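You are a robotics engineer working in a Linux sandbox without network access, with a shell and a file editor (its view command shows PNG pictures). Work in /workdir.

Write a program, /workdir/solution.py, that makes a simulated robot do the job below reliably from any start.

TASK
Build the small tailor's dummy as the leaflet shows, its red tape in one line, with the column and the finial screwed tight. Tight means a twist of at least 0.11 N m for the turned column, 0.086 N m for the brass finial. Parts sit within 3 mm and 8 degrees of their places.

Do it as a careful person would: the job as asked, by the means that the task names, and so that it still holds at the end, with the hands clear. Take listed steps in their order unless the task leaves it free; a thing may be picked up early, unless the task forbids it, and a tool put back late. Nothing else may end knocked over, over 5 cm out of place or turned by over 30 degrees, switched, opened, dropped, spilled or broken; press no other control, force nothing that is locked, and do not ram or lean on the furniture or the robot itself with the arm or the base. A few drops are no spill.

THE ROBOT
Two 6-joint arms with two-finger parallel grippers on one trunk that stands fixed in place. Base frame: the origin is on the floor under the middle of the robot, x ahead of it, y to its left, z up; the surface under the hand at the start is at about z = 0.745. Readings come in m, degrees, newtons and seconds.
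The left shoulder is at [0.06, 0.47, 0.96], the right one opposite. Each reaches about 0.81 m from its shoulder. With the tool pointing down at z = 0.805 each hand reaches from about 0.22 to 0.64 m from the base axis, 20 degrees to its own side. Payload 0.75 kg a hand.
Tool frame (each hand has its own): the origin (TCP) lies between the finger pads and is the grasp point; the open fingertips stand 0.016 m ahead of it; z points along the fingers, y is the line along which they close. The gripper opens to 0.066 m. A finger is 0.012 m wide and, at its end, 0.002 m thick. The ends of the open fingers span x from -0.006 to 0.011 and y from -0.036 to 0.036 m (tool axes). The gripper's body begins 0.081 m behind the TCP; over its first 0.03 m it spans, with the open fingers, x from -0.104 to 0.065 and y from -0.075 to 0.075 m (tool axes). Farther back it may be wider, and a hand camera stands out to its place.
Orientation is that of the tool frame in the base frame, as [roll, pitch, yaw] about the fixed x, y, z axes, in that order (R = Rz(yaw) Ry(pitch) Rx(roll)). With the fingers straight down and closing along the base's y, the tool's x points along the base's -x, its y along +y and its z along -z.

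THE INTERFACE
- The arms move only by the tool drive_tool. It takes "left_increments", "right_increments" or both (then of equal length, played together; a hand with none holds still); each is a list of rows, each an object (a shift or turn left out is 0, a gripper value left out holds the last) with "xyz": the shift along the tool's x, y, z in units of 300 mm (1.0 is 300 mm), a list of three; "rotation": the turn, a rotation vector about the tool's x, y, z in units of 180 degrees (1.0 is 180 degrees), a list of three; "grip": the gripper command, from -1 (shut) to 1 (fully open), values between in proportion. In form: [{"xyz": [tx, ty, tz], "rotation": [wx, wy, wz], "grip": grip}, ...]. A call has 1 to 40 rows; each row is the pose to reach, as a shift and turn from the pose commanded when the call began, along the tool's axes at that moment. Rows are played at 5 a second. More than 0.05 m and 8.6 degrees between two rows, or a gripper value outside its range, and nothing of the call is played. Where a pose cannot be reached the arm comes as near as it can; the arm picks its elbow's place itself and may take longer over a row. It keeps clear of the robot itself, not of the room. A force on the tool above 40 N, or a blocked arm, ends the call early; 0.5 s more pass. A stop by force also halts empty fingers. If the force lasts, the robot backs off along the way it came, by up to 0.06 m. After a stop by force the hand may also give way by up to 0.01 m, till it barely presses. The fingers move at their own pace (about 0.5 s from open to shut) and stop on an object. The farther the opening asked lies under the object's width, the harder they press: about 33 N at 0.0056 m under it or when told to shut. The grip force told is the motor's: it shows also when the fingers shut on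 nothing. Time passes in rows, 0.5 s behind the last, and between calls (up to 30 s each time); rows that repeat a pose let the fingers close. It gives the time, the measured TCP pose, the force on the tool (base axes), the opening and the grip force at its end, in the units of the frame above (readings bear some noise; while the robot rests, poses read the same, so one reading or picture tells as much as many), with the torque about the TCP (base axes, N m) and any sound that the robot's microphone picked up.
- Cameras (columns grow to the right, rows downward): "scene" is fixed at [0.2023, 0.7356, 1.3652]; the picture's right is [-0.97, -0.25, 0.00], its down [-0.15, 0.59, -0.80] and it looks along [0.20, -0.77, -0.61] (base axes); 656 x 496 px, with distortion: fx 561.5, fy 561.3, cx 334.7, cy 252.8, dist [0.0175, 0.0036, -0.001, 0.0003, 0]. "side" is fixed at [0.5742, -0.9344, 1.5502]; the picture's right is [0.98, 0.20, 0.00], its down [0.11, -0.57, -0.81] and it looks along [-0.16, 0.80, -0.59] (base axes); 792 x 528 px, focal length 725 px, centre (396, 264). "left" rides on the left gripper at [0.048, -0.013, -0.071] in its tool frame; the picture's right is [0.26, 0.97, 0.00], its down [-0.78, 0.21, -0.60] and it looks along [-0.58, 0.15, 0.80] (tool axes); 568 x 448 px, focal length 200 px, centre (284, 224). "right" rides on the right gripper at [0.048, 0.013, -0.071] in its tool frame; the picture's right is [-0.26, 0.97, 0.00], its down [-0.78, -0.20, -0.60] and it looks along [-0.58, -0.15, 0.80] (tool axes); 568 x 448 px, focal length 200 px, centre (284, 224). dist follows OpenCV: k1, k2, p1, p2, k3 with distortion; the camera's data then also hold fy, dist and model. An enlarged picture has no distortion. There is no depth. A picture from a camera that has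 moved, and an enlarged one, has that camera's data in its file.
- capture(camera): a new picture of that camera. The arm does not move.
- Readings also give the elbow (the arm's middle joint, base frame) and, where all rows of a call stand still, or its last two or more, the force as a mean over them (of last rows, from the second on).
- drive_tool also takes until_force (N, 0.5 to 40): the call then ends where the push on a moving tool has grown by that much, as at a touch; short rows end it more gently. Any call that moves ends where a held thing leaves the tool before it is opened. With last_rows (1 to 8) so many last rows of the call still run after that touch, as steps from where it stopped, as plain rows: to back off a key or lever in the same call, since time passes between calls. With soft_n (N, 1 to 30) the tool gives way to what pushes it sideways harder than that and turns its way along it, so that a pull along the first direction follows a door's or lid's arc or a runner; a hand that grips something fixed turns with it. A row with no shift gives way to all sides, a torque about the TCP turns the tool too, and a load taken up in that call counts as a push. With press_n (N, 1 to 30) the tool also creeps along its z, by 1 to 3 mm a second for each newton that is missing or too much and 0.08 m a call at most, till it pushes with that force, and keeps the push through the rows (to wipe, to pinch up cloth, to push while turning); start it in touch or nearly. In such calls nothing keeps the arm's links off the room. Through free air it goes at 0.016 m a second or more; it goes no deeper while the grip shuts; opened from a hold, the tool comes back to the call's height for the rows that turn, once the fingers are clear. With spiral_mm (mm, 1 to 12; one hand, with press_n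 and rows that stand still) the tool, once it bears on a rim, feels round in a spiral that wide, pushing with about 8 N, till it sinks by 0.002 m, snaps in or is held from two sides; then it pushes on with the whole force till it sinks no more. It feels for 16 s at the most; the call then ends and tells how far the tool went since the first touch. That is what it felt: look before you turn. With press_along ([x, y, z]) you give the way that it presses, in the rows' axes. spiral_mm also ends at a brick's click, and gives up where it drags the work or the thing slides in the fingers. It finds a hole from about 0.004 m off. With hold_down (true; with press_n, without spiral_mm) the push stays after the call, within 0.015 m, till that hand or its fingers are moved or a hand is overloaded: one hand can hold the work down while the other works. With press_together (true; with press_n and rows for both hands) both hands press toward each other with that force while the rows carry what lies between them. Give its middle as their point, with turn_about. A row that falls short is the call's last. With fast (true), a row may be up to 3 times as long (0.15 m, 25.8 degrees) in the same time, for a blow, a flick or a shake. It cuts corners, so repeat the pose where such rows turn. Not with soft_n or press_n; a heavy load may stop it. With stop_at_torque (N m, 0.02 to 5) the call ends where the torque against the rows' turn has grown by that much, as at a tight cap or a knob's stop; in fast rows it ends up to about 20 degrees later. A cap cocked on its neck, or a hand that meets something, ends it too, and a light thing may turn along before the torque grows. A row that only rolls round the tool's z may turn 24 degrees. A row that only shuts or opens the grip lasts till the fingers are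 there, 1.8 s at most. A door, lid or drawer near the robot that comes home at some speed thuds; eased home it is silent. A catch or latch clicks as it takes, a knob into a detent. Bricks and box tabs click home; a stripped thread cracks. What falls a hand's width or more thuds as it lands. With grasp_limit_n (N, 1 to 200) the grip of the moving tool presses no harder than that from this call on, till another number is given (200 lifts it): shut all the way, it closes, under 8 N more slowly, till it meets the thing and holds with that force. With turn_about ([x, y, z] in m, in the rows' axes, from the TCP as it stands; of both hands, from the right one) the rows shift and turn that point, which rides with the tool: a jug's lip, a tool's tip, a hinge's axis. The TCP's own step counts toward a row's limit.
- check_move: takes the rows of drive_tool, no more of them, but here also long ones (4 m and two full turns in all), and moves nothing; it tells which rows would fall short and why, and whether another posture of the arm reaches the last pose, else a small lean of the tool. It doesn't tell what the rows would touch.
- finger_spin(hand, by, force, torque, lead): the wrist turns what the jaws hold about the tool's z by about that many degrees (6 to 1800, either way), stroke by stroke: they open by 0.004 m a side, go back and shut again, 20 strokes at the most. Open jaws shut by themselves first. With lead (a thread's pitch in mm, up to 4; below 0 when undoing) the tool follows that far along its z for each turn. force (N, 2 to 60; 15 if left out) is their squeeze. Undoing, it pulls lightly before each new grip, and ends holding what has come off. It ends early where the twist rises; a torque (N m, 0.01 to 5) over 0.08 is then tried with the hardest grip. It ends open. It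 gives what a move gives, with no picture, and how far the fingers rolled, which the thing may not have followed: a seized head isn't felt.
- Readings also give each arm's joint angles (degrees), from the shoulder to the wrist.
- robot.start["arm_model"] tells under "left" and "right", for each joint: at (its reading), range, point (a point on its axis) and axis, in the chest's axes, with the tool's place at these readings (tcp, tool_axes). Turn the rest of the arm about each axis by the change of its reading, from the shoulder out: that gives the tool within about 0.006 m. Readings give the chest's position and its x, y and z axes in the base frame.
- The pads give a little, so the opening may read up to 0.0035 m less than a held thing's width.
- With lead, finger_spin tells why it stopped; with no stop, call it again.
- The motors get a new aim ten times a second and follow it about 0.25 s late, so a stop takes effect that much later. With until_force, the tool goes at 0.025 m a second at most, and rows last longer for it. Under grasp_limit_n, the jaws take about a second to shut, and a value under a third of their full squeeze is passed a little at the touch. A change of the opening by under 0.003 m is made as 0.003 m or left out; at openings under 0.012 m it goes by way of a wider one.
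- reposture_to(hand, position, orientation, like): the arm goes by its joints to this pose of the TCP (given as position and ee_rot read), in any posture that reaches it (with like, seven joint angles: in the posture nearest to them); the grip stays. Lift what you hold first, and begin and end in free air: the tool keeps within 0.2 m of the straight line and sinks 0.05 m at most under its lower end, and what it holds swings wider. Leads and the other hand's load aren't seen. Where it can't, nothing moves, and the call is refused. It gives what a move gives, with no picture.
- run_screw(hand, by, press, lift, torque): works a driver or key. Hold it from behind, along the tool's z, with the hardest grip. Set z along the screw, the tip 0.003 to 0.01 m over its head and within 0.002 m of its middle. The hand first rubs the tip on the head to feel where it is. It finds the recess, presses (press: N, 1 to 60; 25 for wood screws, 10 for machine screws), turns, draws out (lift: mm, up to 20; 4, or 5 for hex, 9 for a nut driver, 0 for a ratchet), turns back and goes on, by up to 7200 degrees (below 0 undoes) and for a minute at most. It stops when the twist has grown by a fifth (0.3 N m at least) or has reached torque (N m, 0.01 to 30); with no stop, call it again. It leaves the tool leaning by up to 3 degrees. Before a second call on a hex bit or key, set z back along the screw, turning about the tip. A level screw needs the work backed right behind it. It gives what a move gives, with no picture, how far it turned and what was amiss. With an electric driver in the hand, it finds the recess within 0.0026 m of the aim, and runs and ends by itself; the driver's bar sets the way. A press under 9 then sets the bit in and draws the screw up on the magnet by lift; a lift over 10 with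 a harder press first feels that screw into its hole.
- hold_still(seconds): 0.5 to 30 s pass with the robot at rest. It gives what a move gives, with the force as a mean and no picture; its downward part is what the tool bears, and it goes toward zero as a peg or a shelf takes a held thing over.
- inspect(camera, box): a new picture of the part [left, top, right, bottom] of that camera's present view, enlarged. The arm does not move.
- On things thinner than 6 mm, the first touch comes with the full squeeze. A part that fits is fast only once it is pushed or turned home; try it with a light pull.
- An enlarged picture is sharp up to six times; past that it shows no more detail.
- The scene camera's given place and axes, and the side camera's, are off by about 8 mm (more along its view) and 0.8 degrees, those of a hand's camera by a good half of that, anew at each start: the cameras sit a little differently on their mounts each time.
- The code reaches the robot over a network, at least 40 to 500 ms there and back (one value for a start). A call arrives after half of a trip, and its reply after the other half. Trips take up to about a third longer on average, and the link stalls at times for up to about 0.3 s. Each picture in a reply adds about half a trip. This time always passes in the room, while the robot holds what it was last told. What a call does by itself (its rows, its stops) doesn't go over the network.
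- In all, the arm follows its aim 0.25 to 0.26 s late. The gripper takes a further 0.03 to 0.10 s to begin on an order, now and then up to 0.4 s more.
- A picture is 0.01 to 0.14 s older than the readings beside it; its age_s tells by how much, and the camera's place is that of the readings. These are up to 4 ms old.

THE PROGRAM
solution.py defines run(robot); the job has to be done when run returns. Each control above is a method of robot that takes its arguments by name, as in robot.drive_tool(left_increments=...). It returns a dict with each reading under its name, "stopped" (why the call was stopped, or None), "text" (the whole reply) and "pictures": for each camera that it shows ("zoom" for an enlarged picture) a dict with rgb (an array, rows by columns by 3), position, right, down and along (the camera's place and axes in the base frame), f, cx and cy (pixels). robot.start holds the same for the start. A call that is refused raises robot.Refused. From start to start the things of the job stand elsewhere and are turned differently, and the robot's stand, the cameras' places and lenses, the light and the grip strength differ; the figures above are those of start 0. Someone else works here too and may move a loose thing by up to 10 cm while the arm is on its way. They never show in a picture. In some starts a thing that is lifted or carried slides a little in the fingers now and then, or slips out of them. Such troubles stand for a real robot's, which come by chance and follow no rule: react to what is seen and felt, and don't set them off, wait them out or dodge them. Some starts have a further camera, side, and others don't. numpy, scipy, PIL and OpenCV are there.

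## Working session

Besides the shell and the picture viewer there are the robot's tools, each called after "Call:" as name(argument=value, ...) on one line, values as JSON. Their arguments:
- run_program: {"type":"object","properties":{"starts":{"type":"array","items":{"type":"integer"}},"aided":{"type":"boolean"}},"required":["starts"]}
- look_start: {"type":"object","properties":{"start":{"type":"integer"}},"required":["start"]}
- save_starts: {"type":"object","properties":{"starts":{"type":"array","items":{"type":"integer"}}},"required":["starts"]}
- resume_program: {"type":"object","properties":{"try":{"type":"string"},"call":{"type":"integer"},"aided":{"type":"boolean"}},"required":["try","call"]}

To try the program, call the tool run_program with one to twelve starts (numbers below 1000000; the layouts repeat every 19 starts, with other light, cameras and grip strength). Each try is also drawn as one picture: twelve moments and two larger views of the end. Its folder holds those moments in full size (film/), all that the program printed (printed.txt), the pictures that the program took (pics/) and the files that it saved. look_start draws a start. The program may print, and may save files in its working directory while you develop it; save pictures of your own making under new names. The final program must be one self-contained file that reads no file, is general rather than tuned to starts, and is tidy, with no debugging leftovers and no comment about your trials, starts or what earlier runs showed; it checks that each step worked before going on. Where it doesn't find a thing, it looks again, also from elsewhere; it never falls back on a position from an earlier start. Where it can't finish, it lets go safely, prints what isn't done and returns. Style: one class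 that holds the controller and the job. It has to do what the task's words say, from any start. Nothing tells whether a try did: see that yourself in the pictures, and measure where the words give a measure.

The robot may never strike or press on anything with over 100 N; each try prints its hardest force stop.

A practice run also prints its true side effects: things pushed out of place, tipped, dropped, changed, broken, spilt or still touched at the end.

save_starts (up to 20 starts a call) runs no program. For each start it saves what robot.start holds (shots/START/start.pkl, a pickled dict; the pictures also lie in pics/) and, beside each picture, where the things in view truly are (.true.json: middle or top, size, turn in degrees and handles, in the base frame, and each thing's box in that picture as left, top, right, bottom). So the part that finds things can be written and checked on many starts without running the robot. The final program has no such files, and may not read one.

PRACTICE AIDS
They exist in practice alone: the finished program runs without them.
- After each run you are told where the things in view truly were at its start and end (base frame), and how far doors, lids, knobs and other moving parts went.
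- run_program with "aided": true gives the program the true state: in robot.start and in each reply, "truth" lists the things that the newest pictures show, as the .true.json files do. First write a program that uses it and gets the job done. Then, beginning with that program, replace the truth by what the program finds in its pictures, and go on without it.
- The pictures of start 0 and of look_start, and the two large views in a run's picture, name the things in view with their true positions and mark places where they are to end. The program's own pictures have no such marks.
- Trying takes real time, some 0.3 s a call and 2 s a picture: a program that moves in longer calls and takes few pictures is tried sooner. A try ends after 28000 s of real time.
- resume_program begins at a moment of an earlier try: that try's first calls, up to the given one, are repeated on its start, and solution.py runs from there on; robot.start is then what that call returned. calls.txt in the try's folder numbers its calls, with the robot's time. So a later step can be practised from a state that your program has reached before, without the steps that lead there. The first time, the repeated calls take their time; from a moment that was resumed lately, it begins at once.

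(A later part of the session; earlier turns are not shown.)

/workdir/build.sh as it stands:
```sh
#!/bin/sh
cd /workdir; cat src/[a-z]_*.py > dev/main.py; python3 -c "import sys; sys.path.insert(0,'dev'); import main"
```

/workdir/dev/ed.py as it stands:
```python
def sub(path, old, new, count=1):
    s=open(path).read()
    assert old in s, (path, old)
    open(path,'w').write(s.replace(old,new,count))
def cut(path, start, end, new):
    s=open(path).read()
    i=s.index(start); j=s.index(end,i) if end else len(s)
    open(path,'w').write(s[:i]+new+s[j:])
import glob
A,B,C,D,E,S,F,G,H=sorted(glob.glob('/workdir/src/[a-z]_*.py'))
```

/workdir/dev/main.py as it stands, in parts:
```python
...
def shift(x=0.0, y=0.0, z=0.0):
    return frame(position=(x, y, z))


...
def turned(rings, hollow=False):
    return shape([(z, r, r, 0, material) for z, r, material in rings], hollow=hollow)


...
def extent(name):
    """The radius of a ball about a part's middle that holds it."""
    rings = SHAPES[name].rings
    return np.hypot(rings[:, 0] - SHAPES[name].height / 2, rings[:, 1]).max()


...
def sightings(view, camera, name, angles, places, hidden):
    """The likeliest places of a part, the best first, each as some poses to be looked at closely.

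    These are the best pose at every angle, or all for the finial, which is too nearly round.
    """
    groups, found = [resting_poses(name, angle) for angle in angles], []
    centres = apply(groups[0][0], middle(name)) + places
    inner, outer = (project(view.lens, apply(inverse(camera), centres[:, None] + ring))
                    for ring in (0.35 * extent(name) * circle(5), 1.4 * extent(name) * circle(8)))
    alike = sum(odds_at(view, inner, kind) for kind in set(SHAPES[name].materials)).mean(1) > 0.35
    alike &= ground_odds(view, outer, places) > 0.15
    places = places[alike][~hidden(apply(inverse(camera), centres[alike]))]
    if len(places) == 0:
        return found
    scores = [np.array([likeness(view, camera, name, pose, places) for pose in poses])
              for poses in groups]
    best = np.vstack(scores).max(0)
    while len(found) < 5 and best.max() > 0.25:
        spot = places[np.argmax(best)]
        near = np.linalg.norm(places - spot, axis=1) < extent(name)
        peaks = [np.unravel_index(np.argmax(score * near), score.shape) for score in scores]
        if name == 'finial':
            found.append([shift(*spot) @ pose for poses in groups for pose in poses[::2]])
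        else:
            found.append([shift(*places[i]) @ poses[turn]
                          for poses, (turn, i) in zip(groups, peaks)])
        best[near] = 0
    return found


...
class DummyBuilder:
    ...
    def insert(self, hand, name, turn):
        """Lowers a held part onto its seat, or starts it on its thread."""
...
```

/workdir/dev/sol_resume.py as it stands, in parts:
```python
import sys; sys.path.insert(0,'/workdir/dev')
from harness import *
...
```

```bash
cd /workdir; cat > /tmp/e.py <<'E'
import sys; sys.path.insert(0,'/workdir/dev')
from ed import *
sub(B,'''    These are the best pose at every angle, or all for the finial, which is too nearly round.
    """
''','''    These are the best turn at every angle, or many for parts that look much alike when turned.
    """
    many = {'finial': slice(0, 24, 2), 'disc': slice(12), 'collar': slice(12)}.get(name)
''')
sub(B,'''        spot = places[np.argmax(best)]
        near = np.linalg.norm(places - spot, axis=1) < extent(name)
        peaks = [np.unravel_index(np.argmax(score * near), score.shape) for score in scores]
        if name == 'finial':
            found.append([shift(*spot) @ pose for poses in groups for pose in poses[::2]])
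        else:
            found.append([shift(*places[i]) @ poses[turn]
                          for poses, (turn, i) in zip(groups, peaks)])
        best[near] = 0
''','''        near = np.linalg.norm(places - places[np.argmax(best)], axis=1) < extent(name)
        found.append([])
        for poses, score in zip(groups, [score * near for score in scores]):
            turns = range(len(poses))[many] if many else [np.argmax(score.max(1))]
            found[-1] += [shift(*places[np.argmax(score[turn])]) @ poses[turn] for turn in turns]
        best[near] = 0
''')
E
cd dev; python3 /tmp/e.py; cd ..; ./build.sh; awk 'length>100' dev/main.py; cat dev/sol_drop.py; cat dev/sol_resume.py; sed -n '845,856p' runs/043_start140/calls.txt | cut -c1-150; cat runs/043_start140/pics/851_zoom.json | head -c 600
```

```text
import sys; sys.path.insert(0,'/workdir/dev')
from harness import *
class Drop(Logged):
    def job(s):
        rng=np.random.default_rng(int(abs(s.reply['left_position'][0])*1e4))
        s.survey(); s.site=s.pose('foot')[:2,3]
        for name in list(rng.permutation(ORDER[1:]))+list(rng.permutation(ORDER[1:])):
            try:
                if name not in s.parent: continue
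                good=s.good_grasps(name,s.surroundings(BUILDER,ignore=[name]))
                if not good: s.say('no grasp',s.tr(name)); continue
                g=good[0]; h=g.hand; was=upright(s.pose(name)); s.pick(name,g)
                spots=s.free_spots(name,0.06) or s.free_spots(name,0.03)
                height=rng.choice([.06,.12,.2,.28]); P=s.pose(name).copy(); P[:3,3]=spots[0]+[0,0,height]
                goal=s.joints_for(h,s.tool_for(name,P))
                if not in_range(goal): goal=s.raised(h,s.joints[h],s.pose(h)[2,3]+height,1)
                s.travel(h,goal)
                a=rng.uniform(0,6.28); v=np.array([math.cos(a),math.sin(a),0])*.02; R=s.command[h][:3,:3]; p0=apply(s.pose(name),middle(name))
                rows=[{'xyz':(R.T@v*(k+1)/.3).tolist(),'grip':-1 if k<1 else min(1,2*(g.width+.012)/.066-1)} for k in range(5)]
                s.call('drive_tool',**{h+'_increments':rows}); s.forget(name); s.reposture(h,s.joints[h]); s.call('hold_still',seconds=4); s.park(h)
                for c in s.fixed_cameras: s.robot.capture(camera=c)
                t=s.robot.truth[name]; fresh=s.robot.n-s.robot.age[name]<2
                s.keep_track()
                s.say('DROP',name,'up' if was else 'lying','h %.2f'%(p0[2]-TABLE_Z),'moved %.2f'%math.dist(p0[:2]+2.5*v[:2],t['centre'][:2]),t['centre'],'tilt',t['tilt'],'' if fresh else 'STALE','found' if name in s.parent else 'MISSING',s.err(name))
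            except Trouble as e:
                s.say('trouble',name,e); s.clear_hands(); s.keep_track()
    def forget(s,n): DummyBuilder.forget(s,n)
def run(robot): launch(Drop,robot)
import sys; sys.path.insert(0,'/workdir/dev')
from harness import *
LEAF=dict(centre=[.704,.132],yaw=-84)
class Wrap:
    def __init__(s,r,start): s.r=r; s.start=start
    def __getattr__(s,n): return getattr(s.r,n)
class Resumed(Logged):
    def job(s):
        for hand in SIDE:
            s.reposture(hand,s.joints[hand])
            for gap in (0.02,FULL_GAP): s.grip(hand,gap); s.gauge_camera(hand)
        T=s.robot.truth; t=s.robot.other.get('leaflet',LEAF)
        s.leaflet=apply(frame(rot_z((t['yaw']+90)*DEG),[*t['centre'][:2],TABLE_Z])@shift(x=-.0965),BOARD)
        s.attach('foot',None,truepose(T['foot']),spread((5,5,.1),(.2,.2,1))); s.built=['foot']; s.site=s.pose('foot')[:2,3]; s.look('foot',s.fixed_cameras)
        for n in ORDER[1:]:
            if n not in T and n!='collar' or n in T and math.dist(T[n]['centre'][:2],T['foot']['centre'][:2])>.012: break
            s.attach(n,None,truepose(T[n]) if n in T else s.seat(n),spread(1,1)); s.mount(n,0,spread((.35,.35,.2),(.2,.2,1))); s.built.append(n); s.look(n,s.fixed_cameras)
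        s.surveyed=True; s.say('resumed with',s.built); s.run()
def run(robot):
    start=dict(robot.hold_still(seconds=.5)); pics={}; truth=[]
    for c in ('scene','side','left','right'):
        try: r=robot.capture(camera=c)
        except robot.Refused: continue
        pics[c]=r['pictures'][c]; truth+=r['truth']
    start['pictures']=pics; start['truth']=truth
    launch(Resumed,Wrap(robot,start))
845 1092.3 s drive_tool
846 1093.8 s drive_tool
847 1094.2 s inspect
848 1094.8 s inspect
849 1095.4 s inspect
850 1095.8 s inspect
851 1096.2 s inspect
852 1096.8 s inspect
853 1097.4 s inspect
854 1097.9 s inspect
855 1098.3 s inspect
856 1098.9 s inspectcat: runs/043_start140/pics/851_zoom.json: No such file or directory
```

```bash
cd /workdir && ./build.sh && wc -l dev/main.py && awk 'length>100' dev/main.py | head && cat dev/sol_full.py | head -60 && ls runs | tail -5
```

```text
2162 dev/main.py
import sys; sys.path.insert(0,'/workdir/dev')
from harness import *
def run(robot):
    if MASK(int(abs(robot.start['left_position'][0])*1e4+.5)):
        robot.start['pictures'].pop('side',None); print('side masked')
    launch(Logged,robot)
MASK=lambda k: k%2
043_start148
043_start149
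043_start150
043_start151
043_start152
```

```bash
cd /workdir && sed -n 1,520p dev/main.py
```

```text
"""Builds the small tailor's dummy from the parts that lie on the table.

Outlines of the parts, fitted to camera pictures, feed one Kalman filter that
holds the poses of the parts and the errors of the cameras and arms. One hand
builds; the other fetches far parts, watches the joints and steadies the work.
Lengths are in metres and angles in radians unless a comment says otherwise.
"""
import contextlib
import itertools
import math
from types import SimpleNamespace

import cv2
import numpy as np
from scipy.spatial import cKDTree
from scipy.spatial.transform import Rotation

MM, DEG = 1e-3, math.pi / 180
TABLE_Z = 0.745


# ---------------------------------------------------------------- rigid motions

def rot_x(angle):
    c, s = math.cos(angle), math.sin(angle)
    return np.array([[1, 0, 0], [0, c, -s], [0, s, c]])


def rot_y(angle):
    c, s = math.cos(angle), math.sin(angle)
    return np.array([[c, 0, s], [0, 1, 0], [-s, 0, c]])


def rot_z(angle):
    c, s = math.cos(angle), math.sin(angle)
    return np.array([[c, -s, 0], [s, c, 0], [0, 0, 1]])


def frame(rotation=None, position=(0, 0, 0)):
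    pose = np.eye(4)
    if rotation is not None:
        pose[:3, :3] = rotation
    pose[:3, 3] = position
    return pose


def shift(x=0.0, y=0.0, z=0.0):
    return frame(position=(x, y, z))


def inverse(pose):
    return frame(pose[:3, :3].T, -pose[:3, :3].T @ pose[:3, 3])


def from_vector(vector):
    """The pose for a shift and a rotation vector."""
    return frame(cv2.Rodrigues(np.array(vector[3:], float))[0], vector[:3])


def to_vector(pose):
    return np.concatenate([pose[:3, 3], Rotation.from_matrix(pose[:3, :3]).as_rotvec()])


def between(start, end):
    """Shift and rotation vector from one pose to another, in the axes of the first."""
    return to_vector(inverse(start) @ end)


def apply(pose, points):
    return np.asarray(points) @ pose[:3, :3].T + pose[:3, 3]


def unit(vectors):
    return vectors / (np.linalg.norm(vectors, axis=-1, keepdims=True) + 1e-12)


def circle(count):
    """Level unit vectors, evenly spread."""
    return np.array([rot_z(2 * math.pi * k / count)[:, 0] for k in range(count)])


def wrap(angle):
    return (angle + math.pi) % (2 * math.pi) - math.pi


def heading(vector):
    return math.atan2(vector[1], vector[0])


def lean(pose):
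    """The angle between a pose's z axis and the vertical."""
    return math.acos(np.clip(pose[2, 2], -1, 1))


def spread(shifts, turns):
    """Six standard deviations from shifts in mm and turns in degrees."""
    return np.concatenate([np.broadcast_to(shifts, 3) * MM, np.broadcast_to(turns, 3) * DEG])


# ------------------------------------------------------------------------- arms

SIDE = {'left': 1, 'right': -1}
OTHER = {'left': 'right', 'right': 'left'}
SHOULDER = {hand: np.array([0.06, 0.47 * side, 0.96]) for hand, side in SIDE.items()}
UPPER_ARM, FOREARM, WRIST_TO_TCP = np.array([0.06, 0, 0.3]), 0.3, 0.1997
FLANGE = np.array([[0.0, 0, 1], [0, 1, 0], [-1, 0, 0]])
DOWN = np.diag([-1.0, 1, -1])
JOINT_RANGE = np.array([[-170, -95, 24, -82, -98, -168], [170, 66, 160, 82, 120, 168]]) * DEG
DECK_EDGE = np.array([0.172, 0.833])
ARM_BALLS = 8
WRIST_BEND = 12 * DEG
FULL_GAP, TIP = 0.066, 0.016


def arm_chain(hand, joints):
    """The tool pose, and a point on and the direction of every joint's axis."""
    side, shoulder = SIDE[hand], SHOULDER[hand]
    waist = rot_z(-side * joints[0])
    upper = waist @ rot_y(joints[1])
    fore = upper @ rot_y(joints[2] - math.pi / 2)
    rolled = fore @ rot_x(-side * joints[3])
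    bent = rolled @ rot_y(joints[4])
    elbow = shoulder + upper @ UPPER_ARM
    wrist = elbow + fore[:, 0] * FOREARM
    tool = frame(bent @ rot_x(-side * joints[5]) @ FLANGE, wrist + bent[:, 0] * WRIST_TO_TCP)
    points = [shoulder, shoulder, elbow, wrist, wrist, wrist]
    axes = [-side * waist[:, 2], waist[:, 1], waist[:, 1],
            -side * fore[:, 0], rolled[:, 1], -side * bent[:, 0]]
    return tool, points, axes


def forward(hand, joints):
    return arm_chain(hand, joints)[0]


def solve_arm(hand, tool):
    """The joints for a tool pose; an arm that is too short points toward it."""
    side, axes = SIDE[hand], tool[:3, :3] @ FLANGE.T
    wrist = tool[:3, 3] - axes[:, 0] * WRIST_TO_TCP - SHOULDER[hand]
    upper, crank = np.linalg.norm(UPPER_ARM), math.atan2(UPPER_ARM[0], UPPER_ARM[2])
    cosine = (wrist @ wrist - upper ** 2 - FOREARM ** 2) / (2 * upper * FOREARM)
    bend = math.acos(np.clip(cosine, -1, 1))
    pitch = (math.atan2(math.hypot(*wrist[:2]), wrist[2]) - crank
             - math.atan2(FOREARM * math.sin(bend), upper + FOREARM * math.cos(bend)))
    rest = (rot_z(heading(wrist)) @ rot_y(pitch + bend + crank - math.pi / 2)).T @ axes
    sign = 1 if rest[2, 0] <= 0 else -1
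    return np.array([-side * heading(wrist), pitch, bend + crank,
                     -side * math.atan2(sign * rest[1, 0], -sign * rest[2, 0]),
                     sign * math.acos(np.clip(rest[0, 0], -1, 1)),
                     -side * math.atan2(sign * rest[0, 1], sign * rest[0, 2])])


def in_range(joints):
    """Whether a posture keeps off the joints' stops and off the straight wrist."""
    return bool(np.all((joints > JOINT_RANGE[0]) & (joints < JOINT_RANGE[1]))
                and abs(joints[4]) > WRIST_BEND)


def gravity_torques(hand, joints):
    tool, points, axes = arm_chain(hand, joints)
    shoulder, elbow, wrist = points[1:4]
    links = [(0.8, (shoulder + elbow) / 2, 2), (0.75, (elbow + wrist) / 2, 4),
             (0.9, (wrist + tool[:3, 3]) / 2, 6)]
    torques = np.zeros(6)
    for mass, centre, carriers in links:
        for j in range(carriers):
            arm = centre - points[j]
            torques[j] += 9.81 * mass * (axes[j][1] * arm[0] - axes[j][0] * arm[1])
    return torques


def joint_lag(hand, joints, direction):
    """How far sag and friction keep joints from their command when they last moved so."""
    load = gravity_torques(hand, joints)
    sag = np.array([0, 0.15, 0.15, 0.5, 0.5, 0]) * load
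    friction = np.array([0.3, 0.15, 0.3, 0.2, 0.2, 0.3]) + 0.075 * abs(load)
    return (sag - direction * friction) * DEG


def hand_spheres(gap):
    """Centres and radii of balls that cover the gripper, in the tool frame."""
    half = gap / MM / 2
    finger = [(2, 3, 11, 7), (2, 5, 0, 11), (1, 9, -15, 14), (0, 14, -35, 19), (0, 20, -60, 24)]
    balls = [(x, side * (half + y), z, r) for x, y, z, r in finger for side in (-1, 1)]
    balls += [(x, 0, -108, 32) for x in (-76, -40, 36)] + [(0, y, -108, 38) for y in (-46, 46)]
    balls += [(48, 0, -80, 28), (0, 0, -150, 52), (0, 0, -200, 48)]
    balls = np.array(balls) * MM
    return balls[:, :3], balls[:, 3]


def clears_table(tool):
    centres, radii = hand_spheres(0)
    return (apply(tool, centres)[:, 2] - radii)[radii > 0.02].min() > TABLE_Z + 5 * MM


def arm_spheres(hand, joints, gap):
    """The tool pose, and balls that cover the gripper and then the arm, in the base frame."""
    tool, points, _ = arm_chain(hand, joints)
    centres, radii = hand_spheres(gap)
    links = np.vstack([np.linspace(points[1], points[2], 5)[2:],
                       np.linspace(points[2], points[3], 7)[1:-1]])
    return tool, np.vstack([apply(tool, centres), links]), np.append(radii, [0.045] * ARM_BALLS)


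def behind_balls(points, eye, centres, radii):
    """Which points some balls hide from an eye."""
    rays, offsets = points - eye, centres - eye
    nearest = unit(rays) @ offsets.T
    along = np.clip(nearest, 0, np.linalg.norm(rays, axis=1, keepdims=True))
    beyond = np.sum(offsets ** 2, 1) - radii ** 2
    return np.any((beyond + along * (along - 2 * nearest) < 0) & (beyond > 0), 1)


def behind_deck(points, eye):
    """Which points the robot's deck hides from an eye above it."""
    rays, depth = eye - points, DECK_EDGE[1] - points[:, 2]
    crossing = points[:, 0] + rays[:, 0] * depth / np.maximum(rays[:, 2], 1e-3)
    return (depth > 0) & (rays[:, 2] > depth) & (crossing < DECK_EDGE[0])


def robot_distance(hand, points):
    """How far points are from the robot's deck and from the base of an arm."""
    deck = np.linalg.norm(np.maximum(points[:, [0, 2]] - DECK_EDGE, 0), axis=1)
    offsets = points - SHOULDER[hand]
    base = np.hypot(np.linalg.norm(offsets[:, :2], axis=1), np.maximum(offsets[:, 2], 0))
    return np.minimum(deck - 0.005, base - 0.1)


# ------------------------------------------------------------------------ parts

CLOTH, WOOD, LINEN, RED, BRASS, BROWN, STEEL, BLACK, GREEN, BLUE = range(10)
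UNLIKE, ANYTHING = -1, -2


def shape(rings, tenon=None, hollow=False):
    """A part as a stack of elliptic rings about the dummy's axis, its tape toward -y.

    A ring is its height, half length, half width and middle in y (mm), and the
    material up to the next ring. A tenon is its half length, half width and height.
    """
    rings = np.array(rings, float)
    sizes, materials = rings[:, :4] * MM, rings[:-1, 4].astype(int)
    tenon = None if tenon is None else np.array(tenon) * MM
    top = sizes[:, 0].max()
    return SimpleNamespace(rings=sizes, materials=materials, tenon=tenon, hollow=hollow,
                           taped=LINEN in materials, radius=sizes[:, 1].max(), top=top,
                           height=top + (0 if tenon is None else tenon[2]))


def turned(rings, hollow=False):
    return shape([(z, r, r, 0, material) for z, r, material in rings], hollow=hollow)


SHAPES = {
    'foot': turned([(0, 0, BLACK), (0, 65.3, BLACK), (8.2, 66, BLACK), (10.4, 64.9, BLACK),
                    (22.2, 17, BLACK), (22.2, 4, STEEL), (28.5, 4, STEEL), (29.8, 3.2, STEEL),
                    (29.8, 0, STEEL)]),
    'column': turned([(0, 0, BROWN), (0, 16.8, BROWN), (12.4, 16.7, BROWN), (17.8, 11, BROWN),
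                      (31.8, 13.4, BROWN), (47, 10.4, BROWN), (55, 14.9, BROWN), (55, 4.5, STEEL),
                      (78.5, 4.5, STEEL), (80, 3.3, STEEL), (80, 0, STEEL)]),
    'collar': turned([(0, 5.1, BRASS), (0, 21.1, BRASS), (10, 21, BRASS), (10, 5.1, BRASS),
                      (6, 5.1, BRASS)], hollow=True),
    'hip': shape([(0, 0, 0, 0, WOOD), (0, 42.4, 26.5, 1, LINEN), (9, 43.5, 27.3, 1, LINEN),
                  (18.1, 43.6, 27.7, 1, BLACK), (21.4, 43.6, 27.6, 1, LINEN),
                  (30, 42.5, 26.9, 1, LINEN), (38, 40.3, 26.2, 1, LINEN),
                  (45, 38.5, 25, 1, WOOD), (45, 0, 0, 0, WOOD)], tenon=(12, 6.5, 10)),
    'waist': shape([(0, 0, 0, 0, WOOD), (0, 38.5, 25, 1, LINEN), (8, 36, 24.1, 0.7, LINEN),
                    (16, 32.9, 22.8, 0.3, LINEN), (21.2, 32.4, 22.3, 0.1, GREEN),
                    (24.6, 32.2, 22.2, -0.1, LINEN), (33, 32.7, 22.9, -0.7, LINEN),
                    (40, 34, 23.5, -1, WOOD), (40, 0, 0, 0, WOOD)], tenon=(12, 6.5, 10)),
    'chest': shape([(0, 0, 0, 0, WOOD), (0, 34, 23.5, -1, LINEN), (10, 36, 24.4, -1.3, LINEN),
                    (20.2, 38.9, 27.7, -3, BLUE), (23.5, 39.4, 27.7, -3, LINEN),
                    (31, 40.1, 27.5, -2.8, LINEN), (37, 41, 27, -2, WOOD), (37, 0, 0, 0, WOOD)],
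                   tenon=(12, 6.5, 10)),
    'shoulder': shape([(0, 0, 0, 0, WOOD), (0, 41, 27, -2, LINEN), (8, 43.5, 25.2, -1.2, LINEN),
                       (16, 45.6, 22.1, -0.2, LINEN), (24, 45.3, 19.1, 0.6, LINEN),
                       (28, 45, 17.7, 0.9, LINEN), (30, 42.9, 17.3, 0.8, LINEN),
                       (34, 34.5, 16.6, 0.8, LINEN), (39, 22.7, 15.8, 0.5, LINEN),
                       (43, 16.4, 15, 0, WOOD), (43, 0, 0, 0, WOOD)], tenon=(7, 4.5, 10)),
    'neck': shape([(0, 0, 0, 0, WOOD), (0, 16.5, 15, 0, LINEN), (7, 14.9, 14.4, 0, LINEN),
                   (14, 14.1, 14.1, 0, LINEN), (22, 13.9, 13.9, 0, WOOD), (22, 2.9, 2.9, 0, STEEL),
                   (36.8, 2.9, 2.9, 0, STEEL), (38, 2, 2, 0, STEEL), (38, 0, 0, 0, STEEL)]),
    'disc': turned([(0, 3.3, BROWN), (0, 15.4, BROWN), (9.5, 15.2, BROWN), (9.5, 3.3, BROWN),
                    (6, 3.3, BROWN)], hollow=True),
    'finial': turned([(0, 0, BRASS), (0, 9.1, BRASS), (4.8, 9.1, BRASS), (8, 11.9, BRASS),
                      (17.5, 11.9, BRASS), (22, 9.6, BRASS), (26, 6.6, BRASS), (29, 1.5, BRASS),
                      (29, 0, BRASS)]),
}
ORDER = list(SHAPES)
# What each part is mounted on, and how many mm above that part's underside it sits.
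SEATS = {'column': ('foot', 22.2), 'collar': ('column', 55), 'hip': ('column', 65),
         'waist': ('hip', 45), 'chest': ('waist', 40), 'shoulder': ('chest', 37),
         'neck': ('shoulder', 43), 'disc': ('neck', 22), 'finial': ('neck', 31.5)}
# The threads: how far above its seat a part rests before it is turned, above which height
# it has missed the thread, the pitch, and the twist that counts as tight (N m).
THREADS = {
    'column': SimpleNamespace(lead_in=5 * MM, missed=6.2 * MM, pitch=1.25 * MM, tight=0.11),
    'finial': SimpleNamespace(lead_in=5.3 * MM, missed=7.6 * MM, pitch=1.0 * MM, tight=0.086)}
# The angles, in degrees about x, at which a part can come to rest when it falls over.
FALLEN = {'foot': [], 'column': [93], 'collar': [90], 'hip': [94, 151, 180],
          'waist': [92, 149, 180], 'chest': [73, -84, 155, 180], 'shoulder': [106],
          'neck': [93], 'disc': [90], 'finial': [90, 117, 180]}
# The leaflet's board, from the middle of its lower edge: it leans away along x.
BOARD = np.array([(0.134 * up, y, 0.265 * up) for up in np.linspace(0, 1, 30)
                  for y in np.linspace(-0.21, 0.21, 43)])
TAPE_HALF_WIDTH = 1.8 * MM


def middle(name):
    return np.array([0, 0, SHAPES[name].height / 2])


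def extent(name):
    """The radius of a ball about a part's middle that holds it."""
    rings = SHAPES[name].rings
    return np.hypot(rings[:, 0] - SHAPES[name].height / 2, rings[:, 1]).max()


def surface(rings, band, part, angle):
    """Points part way up a band between two rings, with the ways round and up."""
    rise = rings[band + 1] - rings[band]
    z, a, b, y = np.moveaxis(rings[band] + rise * part[..., None], -1, 0)
    dz, da, db, dy = np.moveaxis(rise, -1, 0)
    c, s = np.cos(angle), np.sin(angle)
    return (np.stack([a * c, y + b * s, z], -1),
            unit(np.stack([-(a + 1e-6) * s, (b + 1e-6) * c, 0 * z], -1)),
            unit(np.stack([da * c, dy + db * s, dz], -1)))


def facing(rings, band, part, angle, eye):
    points, around, up = surface(rings, *np.broadcast_arrays(band, part, angle))
    return np.sum(unit(np.cross(around, up)) * unit(eye - points), -1)


def skin(name, step):
    """Points all over a part, about a step apart, with their normals and materials."""
    part, rows = SHAPES[name], []
    for band, (low, high) in enumerate(zip(part.rings, part.rings[1:])):
        levels = math.ceil(np.linalg.norm((high - low)[:2]) / step)
        for level in (np.arange(levels) + 0.5) / levels:
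            count = math.ceil(math.pi * (low + (high - low) * level)[1:3].sum() / step)
            rows += [(band, level, 2 * math.pi * i / count) for i in range(count)]
    band, level, angle = np.array(rows).T
    points, around, up = surface(part.rings, band.astype(int), level, angle)
    return points, unit(np.cross(around, up)), part.materials[band.astype(int)]


def laid(name, axes):
    """The pose in which a part with these axes touches the table, its middle over the origin."""
    part, (u, v, w) = SHAPES[name], axes[2]
    z, a, b, y = part.rings.T
    lowest = (z * w + y * v - np.hypot(a * u, b * v)).min()
    if part.tenon is not None:
        lowest = min(lowest, part.height * w - part.tenon[:2] @ np.abs([u, v]))
    return frame(axes, [*-axes[:2] @ middle(name), TABLE_Z - lowest])


def resting_poses(name, angle):
    """The ways in which a part can rest on the table when it is tipped by so many degrees."""
    count = 24 if angle % 180 else 1 if SHAPES[name].tenon is None else 12
    return [laid(name, rot_z(k * math.pi / 12) @ rot_x(angle * DEG)) for k in range(count)]


def safe_lean(name):
    """How far a part may lean when it is let go, and still be sure to come to stand."""
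    return 0.55 * math.atan2(SHAPES[name].rings[1, 2], 0.45 * SHAPES[name].height)


def upright(pose):
    return lean(pose) < 20 * DEG


def upside_down(pose):
    return lean(pose) > 135 * DEG


def on_table(pose, slide, turn):
    """The deviations of a resting part that may have slid (mm) and turned (degrees)."""
    if upright(pose):
        return spread((slide, slide, 0.1), (0.2, 0.2, turn))
    return spread(np.hypot(slide * np.linalg.norm(pose[:2, :3], axis=0), 0.7), max(turn, 3))


def contains(name, points, margin=0.3 * MM):
    part = SHAPES[name]
    rings = part.rings[1:3] if part.hollow else part.rings[1:-1]
    x, y, z = np.moveaxis(points, -1, 0)
    heights = rings[:, 0] + np.arange(len(rings)) * 1e-7
    a, b, offset = (np.interp(z, heights, rings[:, i]) for i in (1, 2, 3))
    inside = (x / (a - margin)) ** 2 + ((y - offset) / (b - margin)) ** 2 < 1
    inside &= (z > margin) & (z < part.top - margin)
    if part.tenon is not None:
        a, b, height = part.tenon + MM
        inside |= (abs(x) < a) & (abs(y) < b) & (z > part.top) & (z < part.top + height)
    return inside


def hidden_by(name, points, eye):
    """Which points a part hides from an eye, all in that part's frame."""
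    radius, rays = extent(name) + 5 * MM, unit(eye - points)
    closest = np.sum((middle(name) - points) * rays, -1)
    near = np.linalg.norm(points + rays * closest[:, None] - middle(name), axis=1) < radius
    near &= (closest > -radius) & (closest < np.linalg.norm(eye - points, axis=1))
    steps = np.append(np.arange(1, 12, 1.5) * MM, np.arange(12 * MM, 2 * radius, 3 * MM))
    march = np.maximum(closest[near] - radius, 0)[:, None] + steps
    near[near] = contains(name, points[near, None] + rays[near, None] * march[..., None]).any(1)
    return near


def part_outline(name, eye, step):
    """The edges that a part shows to an eye.

    Each row is a point, the way along the edge, the way to its inner side, and the
    materials on the inner and the outer side.
    """
    part, rows = SHAPES[name], []
    rings, materials = part.rings, part.materials

    def add(band, level, angle, upright, side, inner, outer):
        band, level, angle = np.broadcast_arrays(band, level, angle)
        points, around, up = surface(rings, band, level, angle)
        across = (np.cross(around, up) if outer == UNLIKE else around) if upright else up
        rows.append(np.column_stack([points, up if upright else around, across * side,
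                                     np.tile([inner, outer], (len(points), 1))]))

    for k in range(1, len(materials)):
        count = int(np.clip(math.pi * rings[k, 1:3].sum() / step, 10, 90))
        angle = (np.arange(count) + 0.5) * 2 * math.pi / count
        below, above = facing(rings, k - 1, 1.0, angle, eye), facing(rings, k, 0.0, angle, eye)
        both = angle[(below > 0.1) & (above > 0.1)]
        before, after = rings[k] - rings[k - 1], rings[k + 1] - rings[k]
        if materials[k] != materials[k - 1]:
            add(k, 0.0, both, False, 1, materials[k], materials[k - 1])
        if part.hollow and k == 3:
            add(k - 1, 1.0, angle[below > 0.1], False, -1, materials[k], ANYTHING)
        elif before[1] * after[0] > before[0] * after[1]:
            add(k, 0.0, angle[(below <= 0) & (above > 0)], False, 1, materials[k], UNLIKE)
            add(k - 1, 1.0, angle[(below > 0) & (above <= 0)], False, -1, materials[k - 1], UNLIKE)
    grid = np.linspace(0, 2 * math.pi, 49)
    for k, rise in enumerate(np.diff(rings, axis=0)):
        if rise[0] < 0.3 * MM:
            continue
        count = max(1, round(math.hypot(rise[0], rise[1]) / step))
        level = (np.arange(count) + 0.5) / count
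        front = facing(rings, k, level[:, None], grid, eye)
        i, j = np.nonzero(front[:, :-1] * front[:, 1:] < 0)
        angle = grid[j] + grid[1] * front[i, j] / (front[i, j] - front[i, j + 1])
        add(k, level[i], angle, True, -1, materials[k], UNLIKE)
        for side in (-1, 1) if materials[k] == LINEN else ():
            angle = side * TAPE_HALF_WIDTH / (rings[k, 1] + rise[1] * level) - math.pi / 2
            seen = facing(rings, k, level, angle, eye) > 0.25
            add(k, level[seen], angle[seen], True, -side, RED, LINEN)
    rows = np.concatenate(rows)
    rows = rows[~hidden_by(name, rows[:, :3], eye)]
    against_itself = hidden_by(name, rows[:, :3], 2 * rows[:, :3] - eye)
    return rows[~(against_itself & (rows[:, 10] == UNLIKE))]


def finger_outline(gap):
    """The edges of both fingers as the hand's own camera sees them, in the tool frame."""
    corners = np.array([[14.04, 15.41, -14], [8.78, 0.07, 16],
                        [-1.42, -0.16, 15.43], [-12.17, 2.87, -14]]) * MM + [0, gap / 2, 0]
    rows = []
    for k, (first, last, count) in enumerate([(0.1, 0.95, 16), (0.25, 0.8, 8), (0.05, 0.7, 12)]):
        along = corners[k + 1] - corners[k]
        for level, side in itertools.product(np.linspace(first, last, count), (-1, 1)):
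            point = corners[k] + along * level
            vectors = np.array([point, unit(along), unit(corners.mean(0) - point)]) * [1, side, 1]
            rows.append([*vectors.ravel(), BLACK, UNLIKE])
    return np.array(rows)


# ----------------------------------------------------------------------- grasps

# Per part, in mm: the height at which the pads take it, how far the fingertips
# reach below that, and its width there across y and, for a tenon, across x.
HOLDS = {'foot': (26.7, 3.2, 8), 'column': (55, 7, 30), 'collar': (5.7, 4.2, 42),
         'hip': (50.5, 4.2, 13, 24), 'waist': (45.5, 4.2, 13, 24), 'chest': (42.5, 4.2, 13, 24),
         'shoulder': (48.5, 4.2, 9, 14), 'neck': (15, 8, 28, 28), 'disc': (5.6, 4.1, 31),
         'finial': (13, 8, 24)}
LYING_HOLDS = {'column': [(69, 7, 9), (31, 7, 27)], 'collar': [(5, 6, 42)], 'hip': [(54.5, 5, 24)],
               'waist': [(49.5, 5, 24)], 'chest': [(46.5, 5, 24)], 'shoulder': [(52.5, 5, 14)],
               'neck': [(15, 7, 28)], 'disc': [(4.8, 6, 31)], 'finial': [(14, 6, 24)]}
FINGER_ROOM = 9 * MM
PAD = np.array([(3 + side * (9 - z / 5), 0, z) for z in range(-14, 17, 2)
                for side in np.linspace(-1, 1, 7)]) * MM


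def pinches(name, pose):
    """The lines along which the jaws can close on a resting part, each with its hold."""
    part = SHAPES[name]
    if upright(pose) or upside_down(pose) and not part.taped:
        height, depth, *widths = HOLDS[name]
        lines = [rot_z(heading(pose[:, 0]) + k * math.pi / 8)[:, 1] for k in range(16)]
        return [(line, (height, depth, widths[k // 4 % len(widths)]))
                for k, line in enumerate(lines) if k % 4 == 0 or part.tenon is None]
    if upside_down(pose):
        ways = [(pose[:3, 1], (4, 6, 2 * part.rings[1:3, 2].max() / MM))]
    else:
        ways = [(unit(np.cross([0, 0, 1], pose[:3, 2])), hold) for hold in LYING_HOLDS[name]]
        end_to_end = np.array([part.height / 2, min(part.radius / 2, 9 * MM), part.height]) / MM
        ways += [(pose[:3, 2], end_to_end)] if part.height < FULL_GAP else []
    return [(side * line, hold) for line, hold in ways for side in (1, -1)]


def grasps(name, pose, tilts, spare=FINGER_ROOM):
    """Ways to take a resting part, each as a tool pose in its frame."""
    for tilt, (line, hold) in itertools.product(tilts, pinches(name, pose)):
        height, depth, width = np.array(hold) * MM
        ahead = unit(np.cross(line, [0, 0, 1]))
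        jaws, axes = np.column_stack([ahead, line, np.cross(ahead, line)]), rot_y(tilt * DEG) @ DOWN
        pad = PAD @ axes.T
        lowest = pad[:, 2].min()
        touch = np.append(pad[pad[:, 2] < lowest + 2 * depth, :2].mean(0), lowest + depth)
        if name in THREADS and tilt == 0:
            touch[:2] = 0
        tool = inverse(pose) @ frame(jaws @ axes, apply(pose, [0, 0, height]) - jaws @ touch)
        aside = np.array([0, width / 2 + 2 * MM, 0])
        pads = apply(tool, np.vstack([PAD + aside, PAD - aside]))
        if upright(pose) or (apply(pose, pads)[:, 2].min() > TABLE_Z + 3 * MM
```

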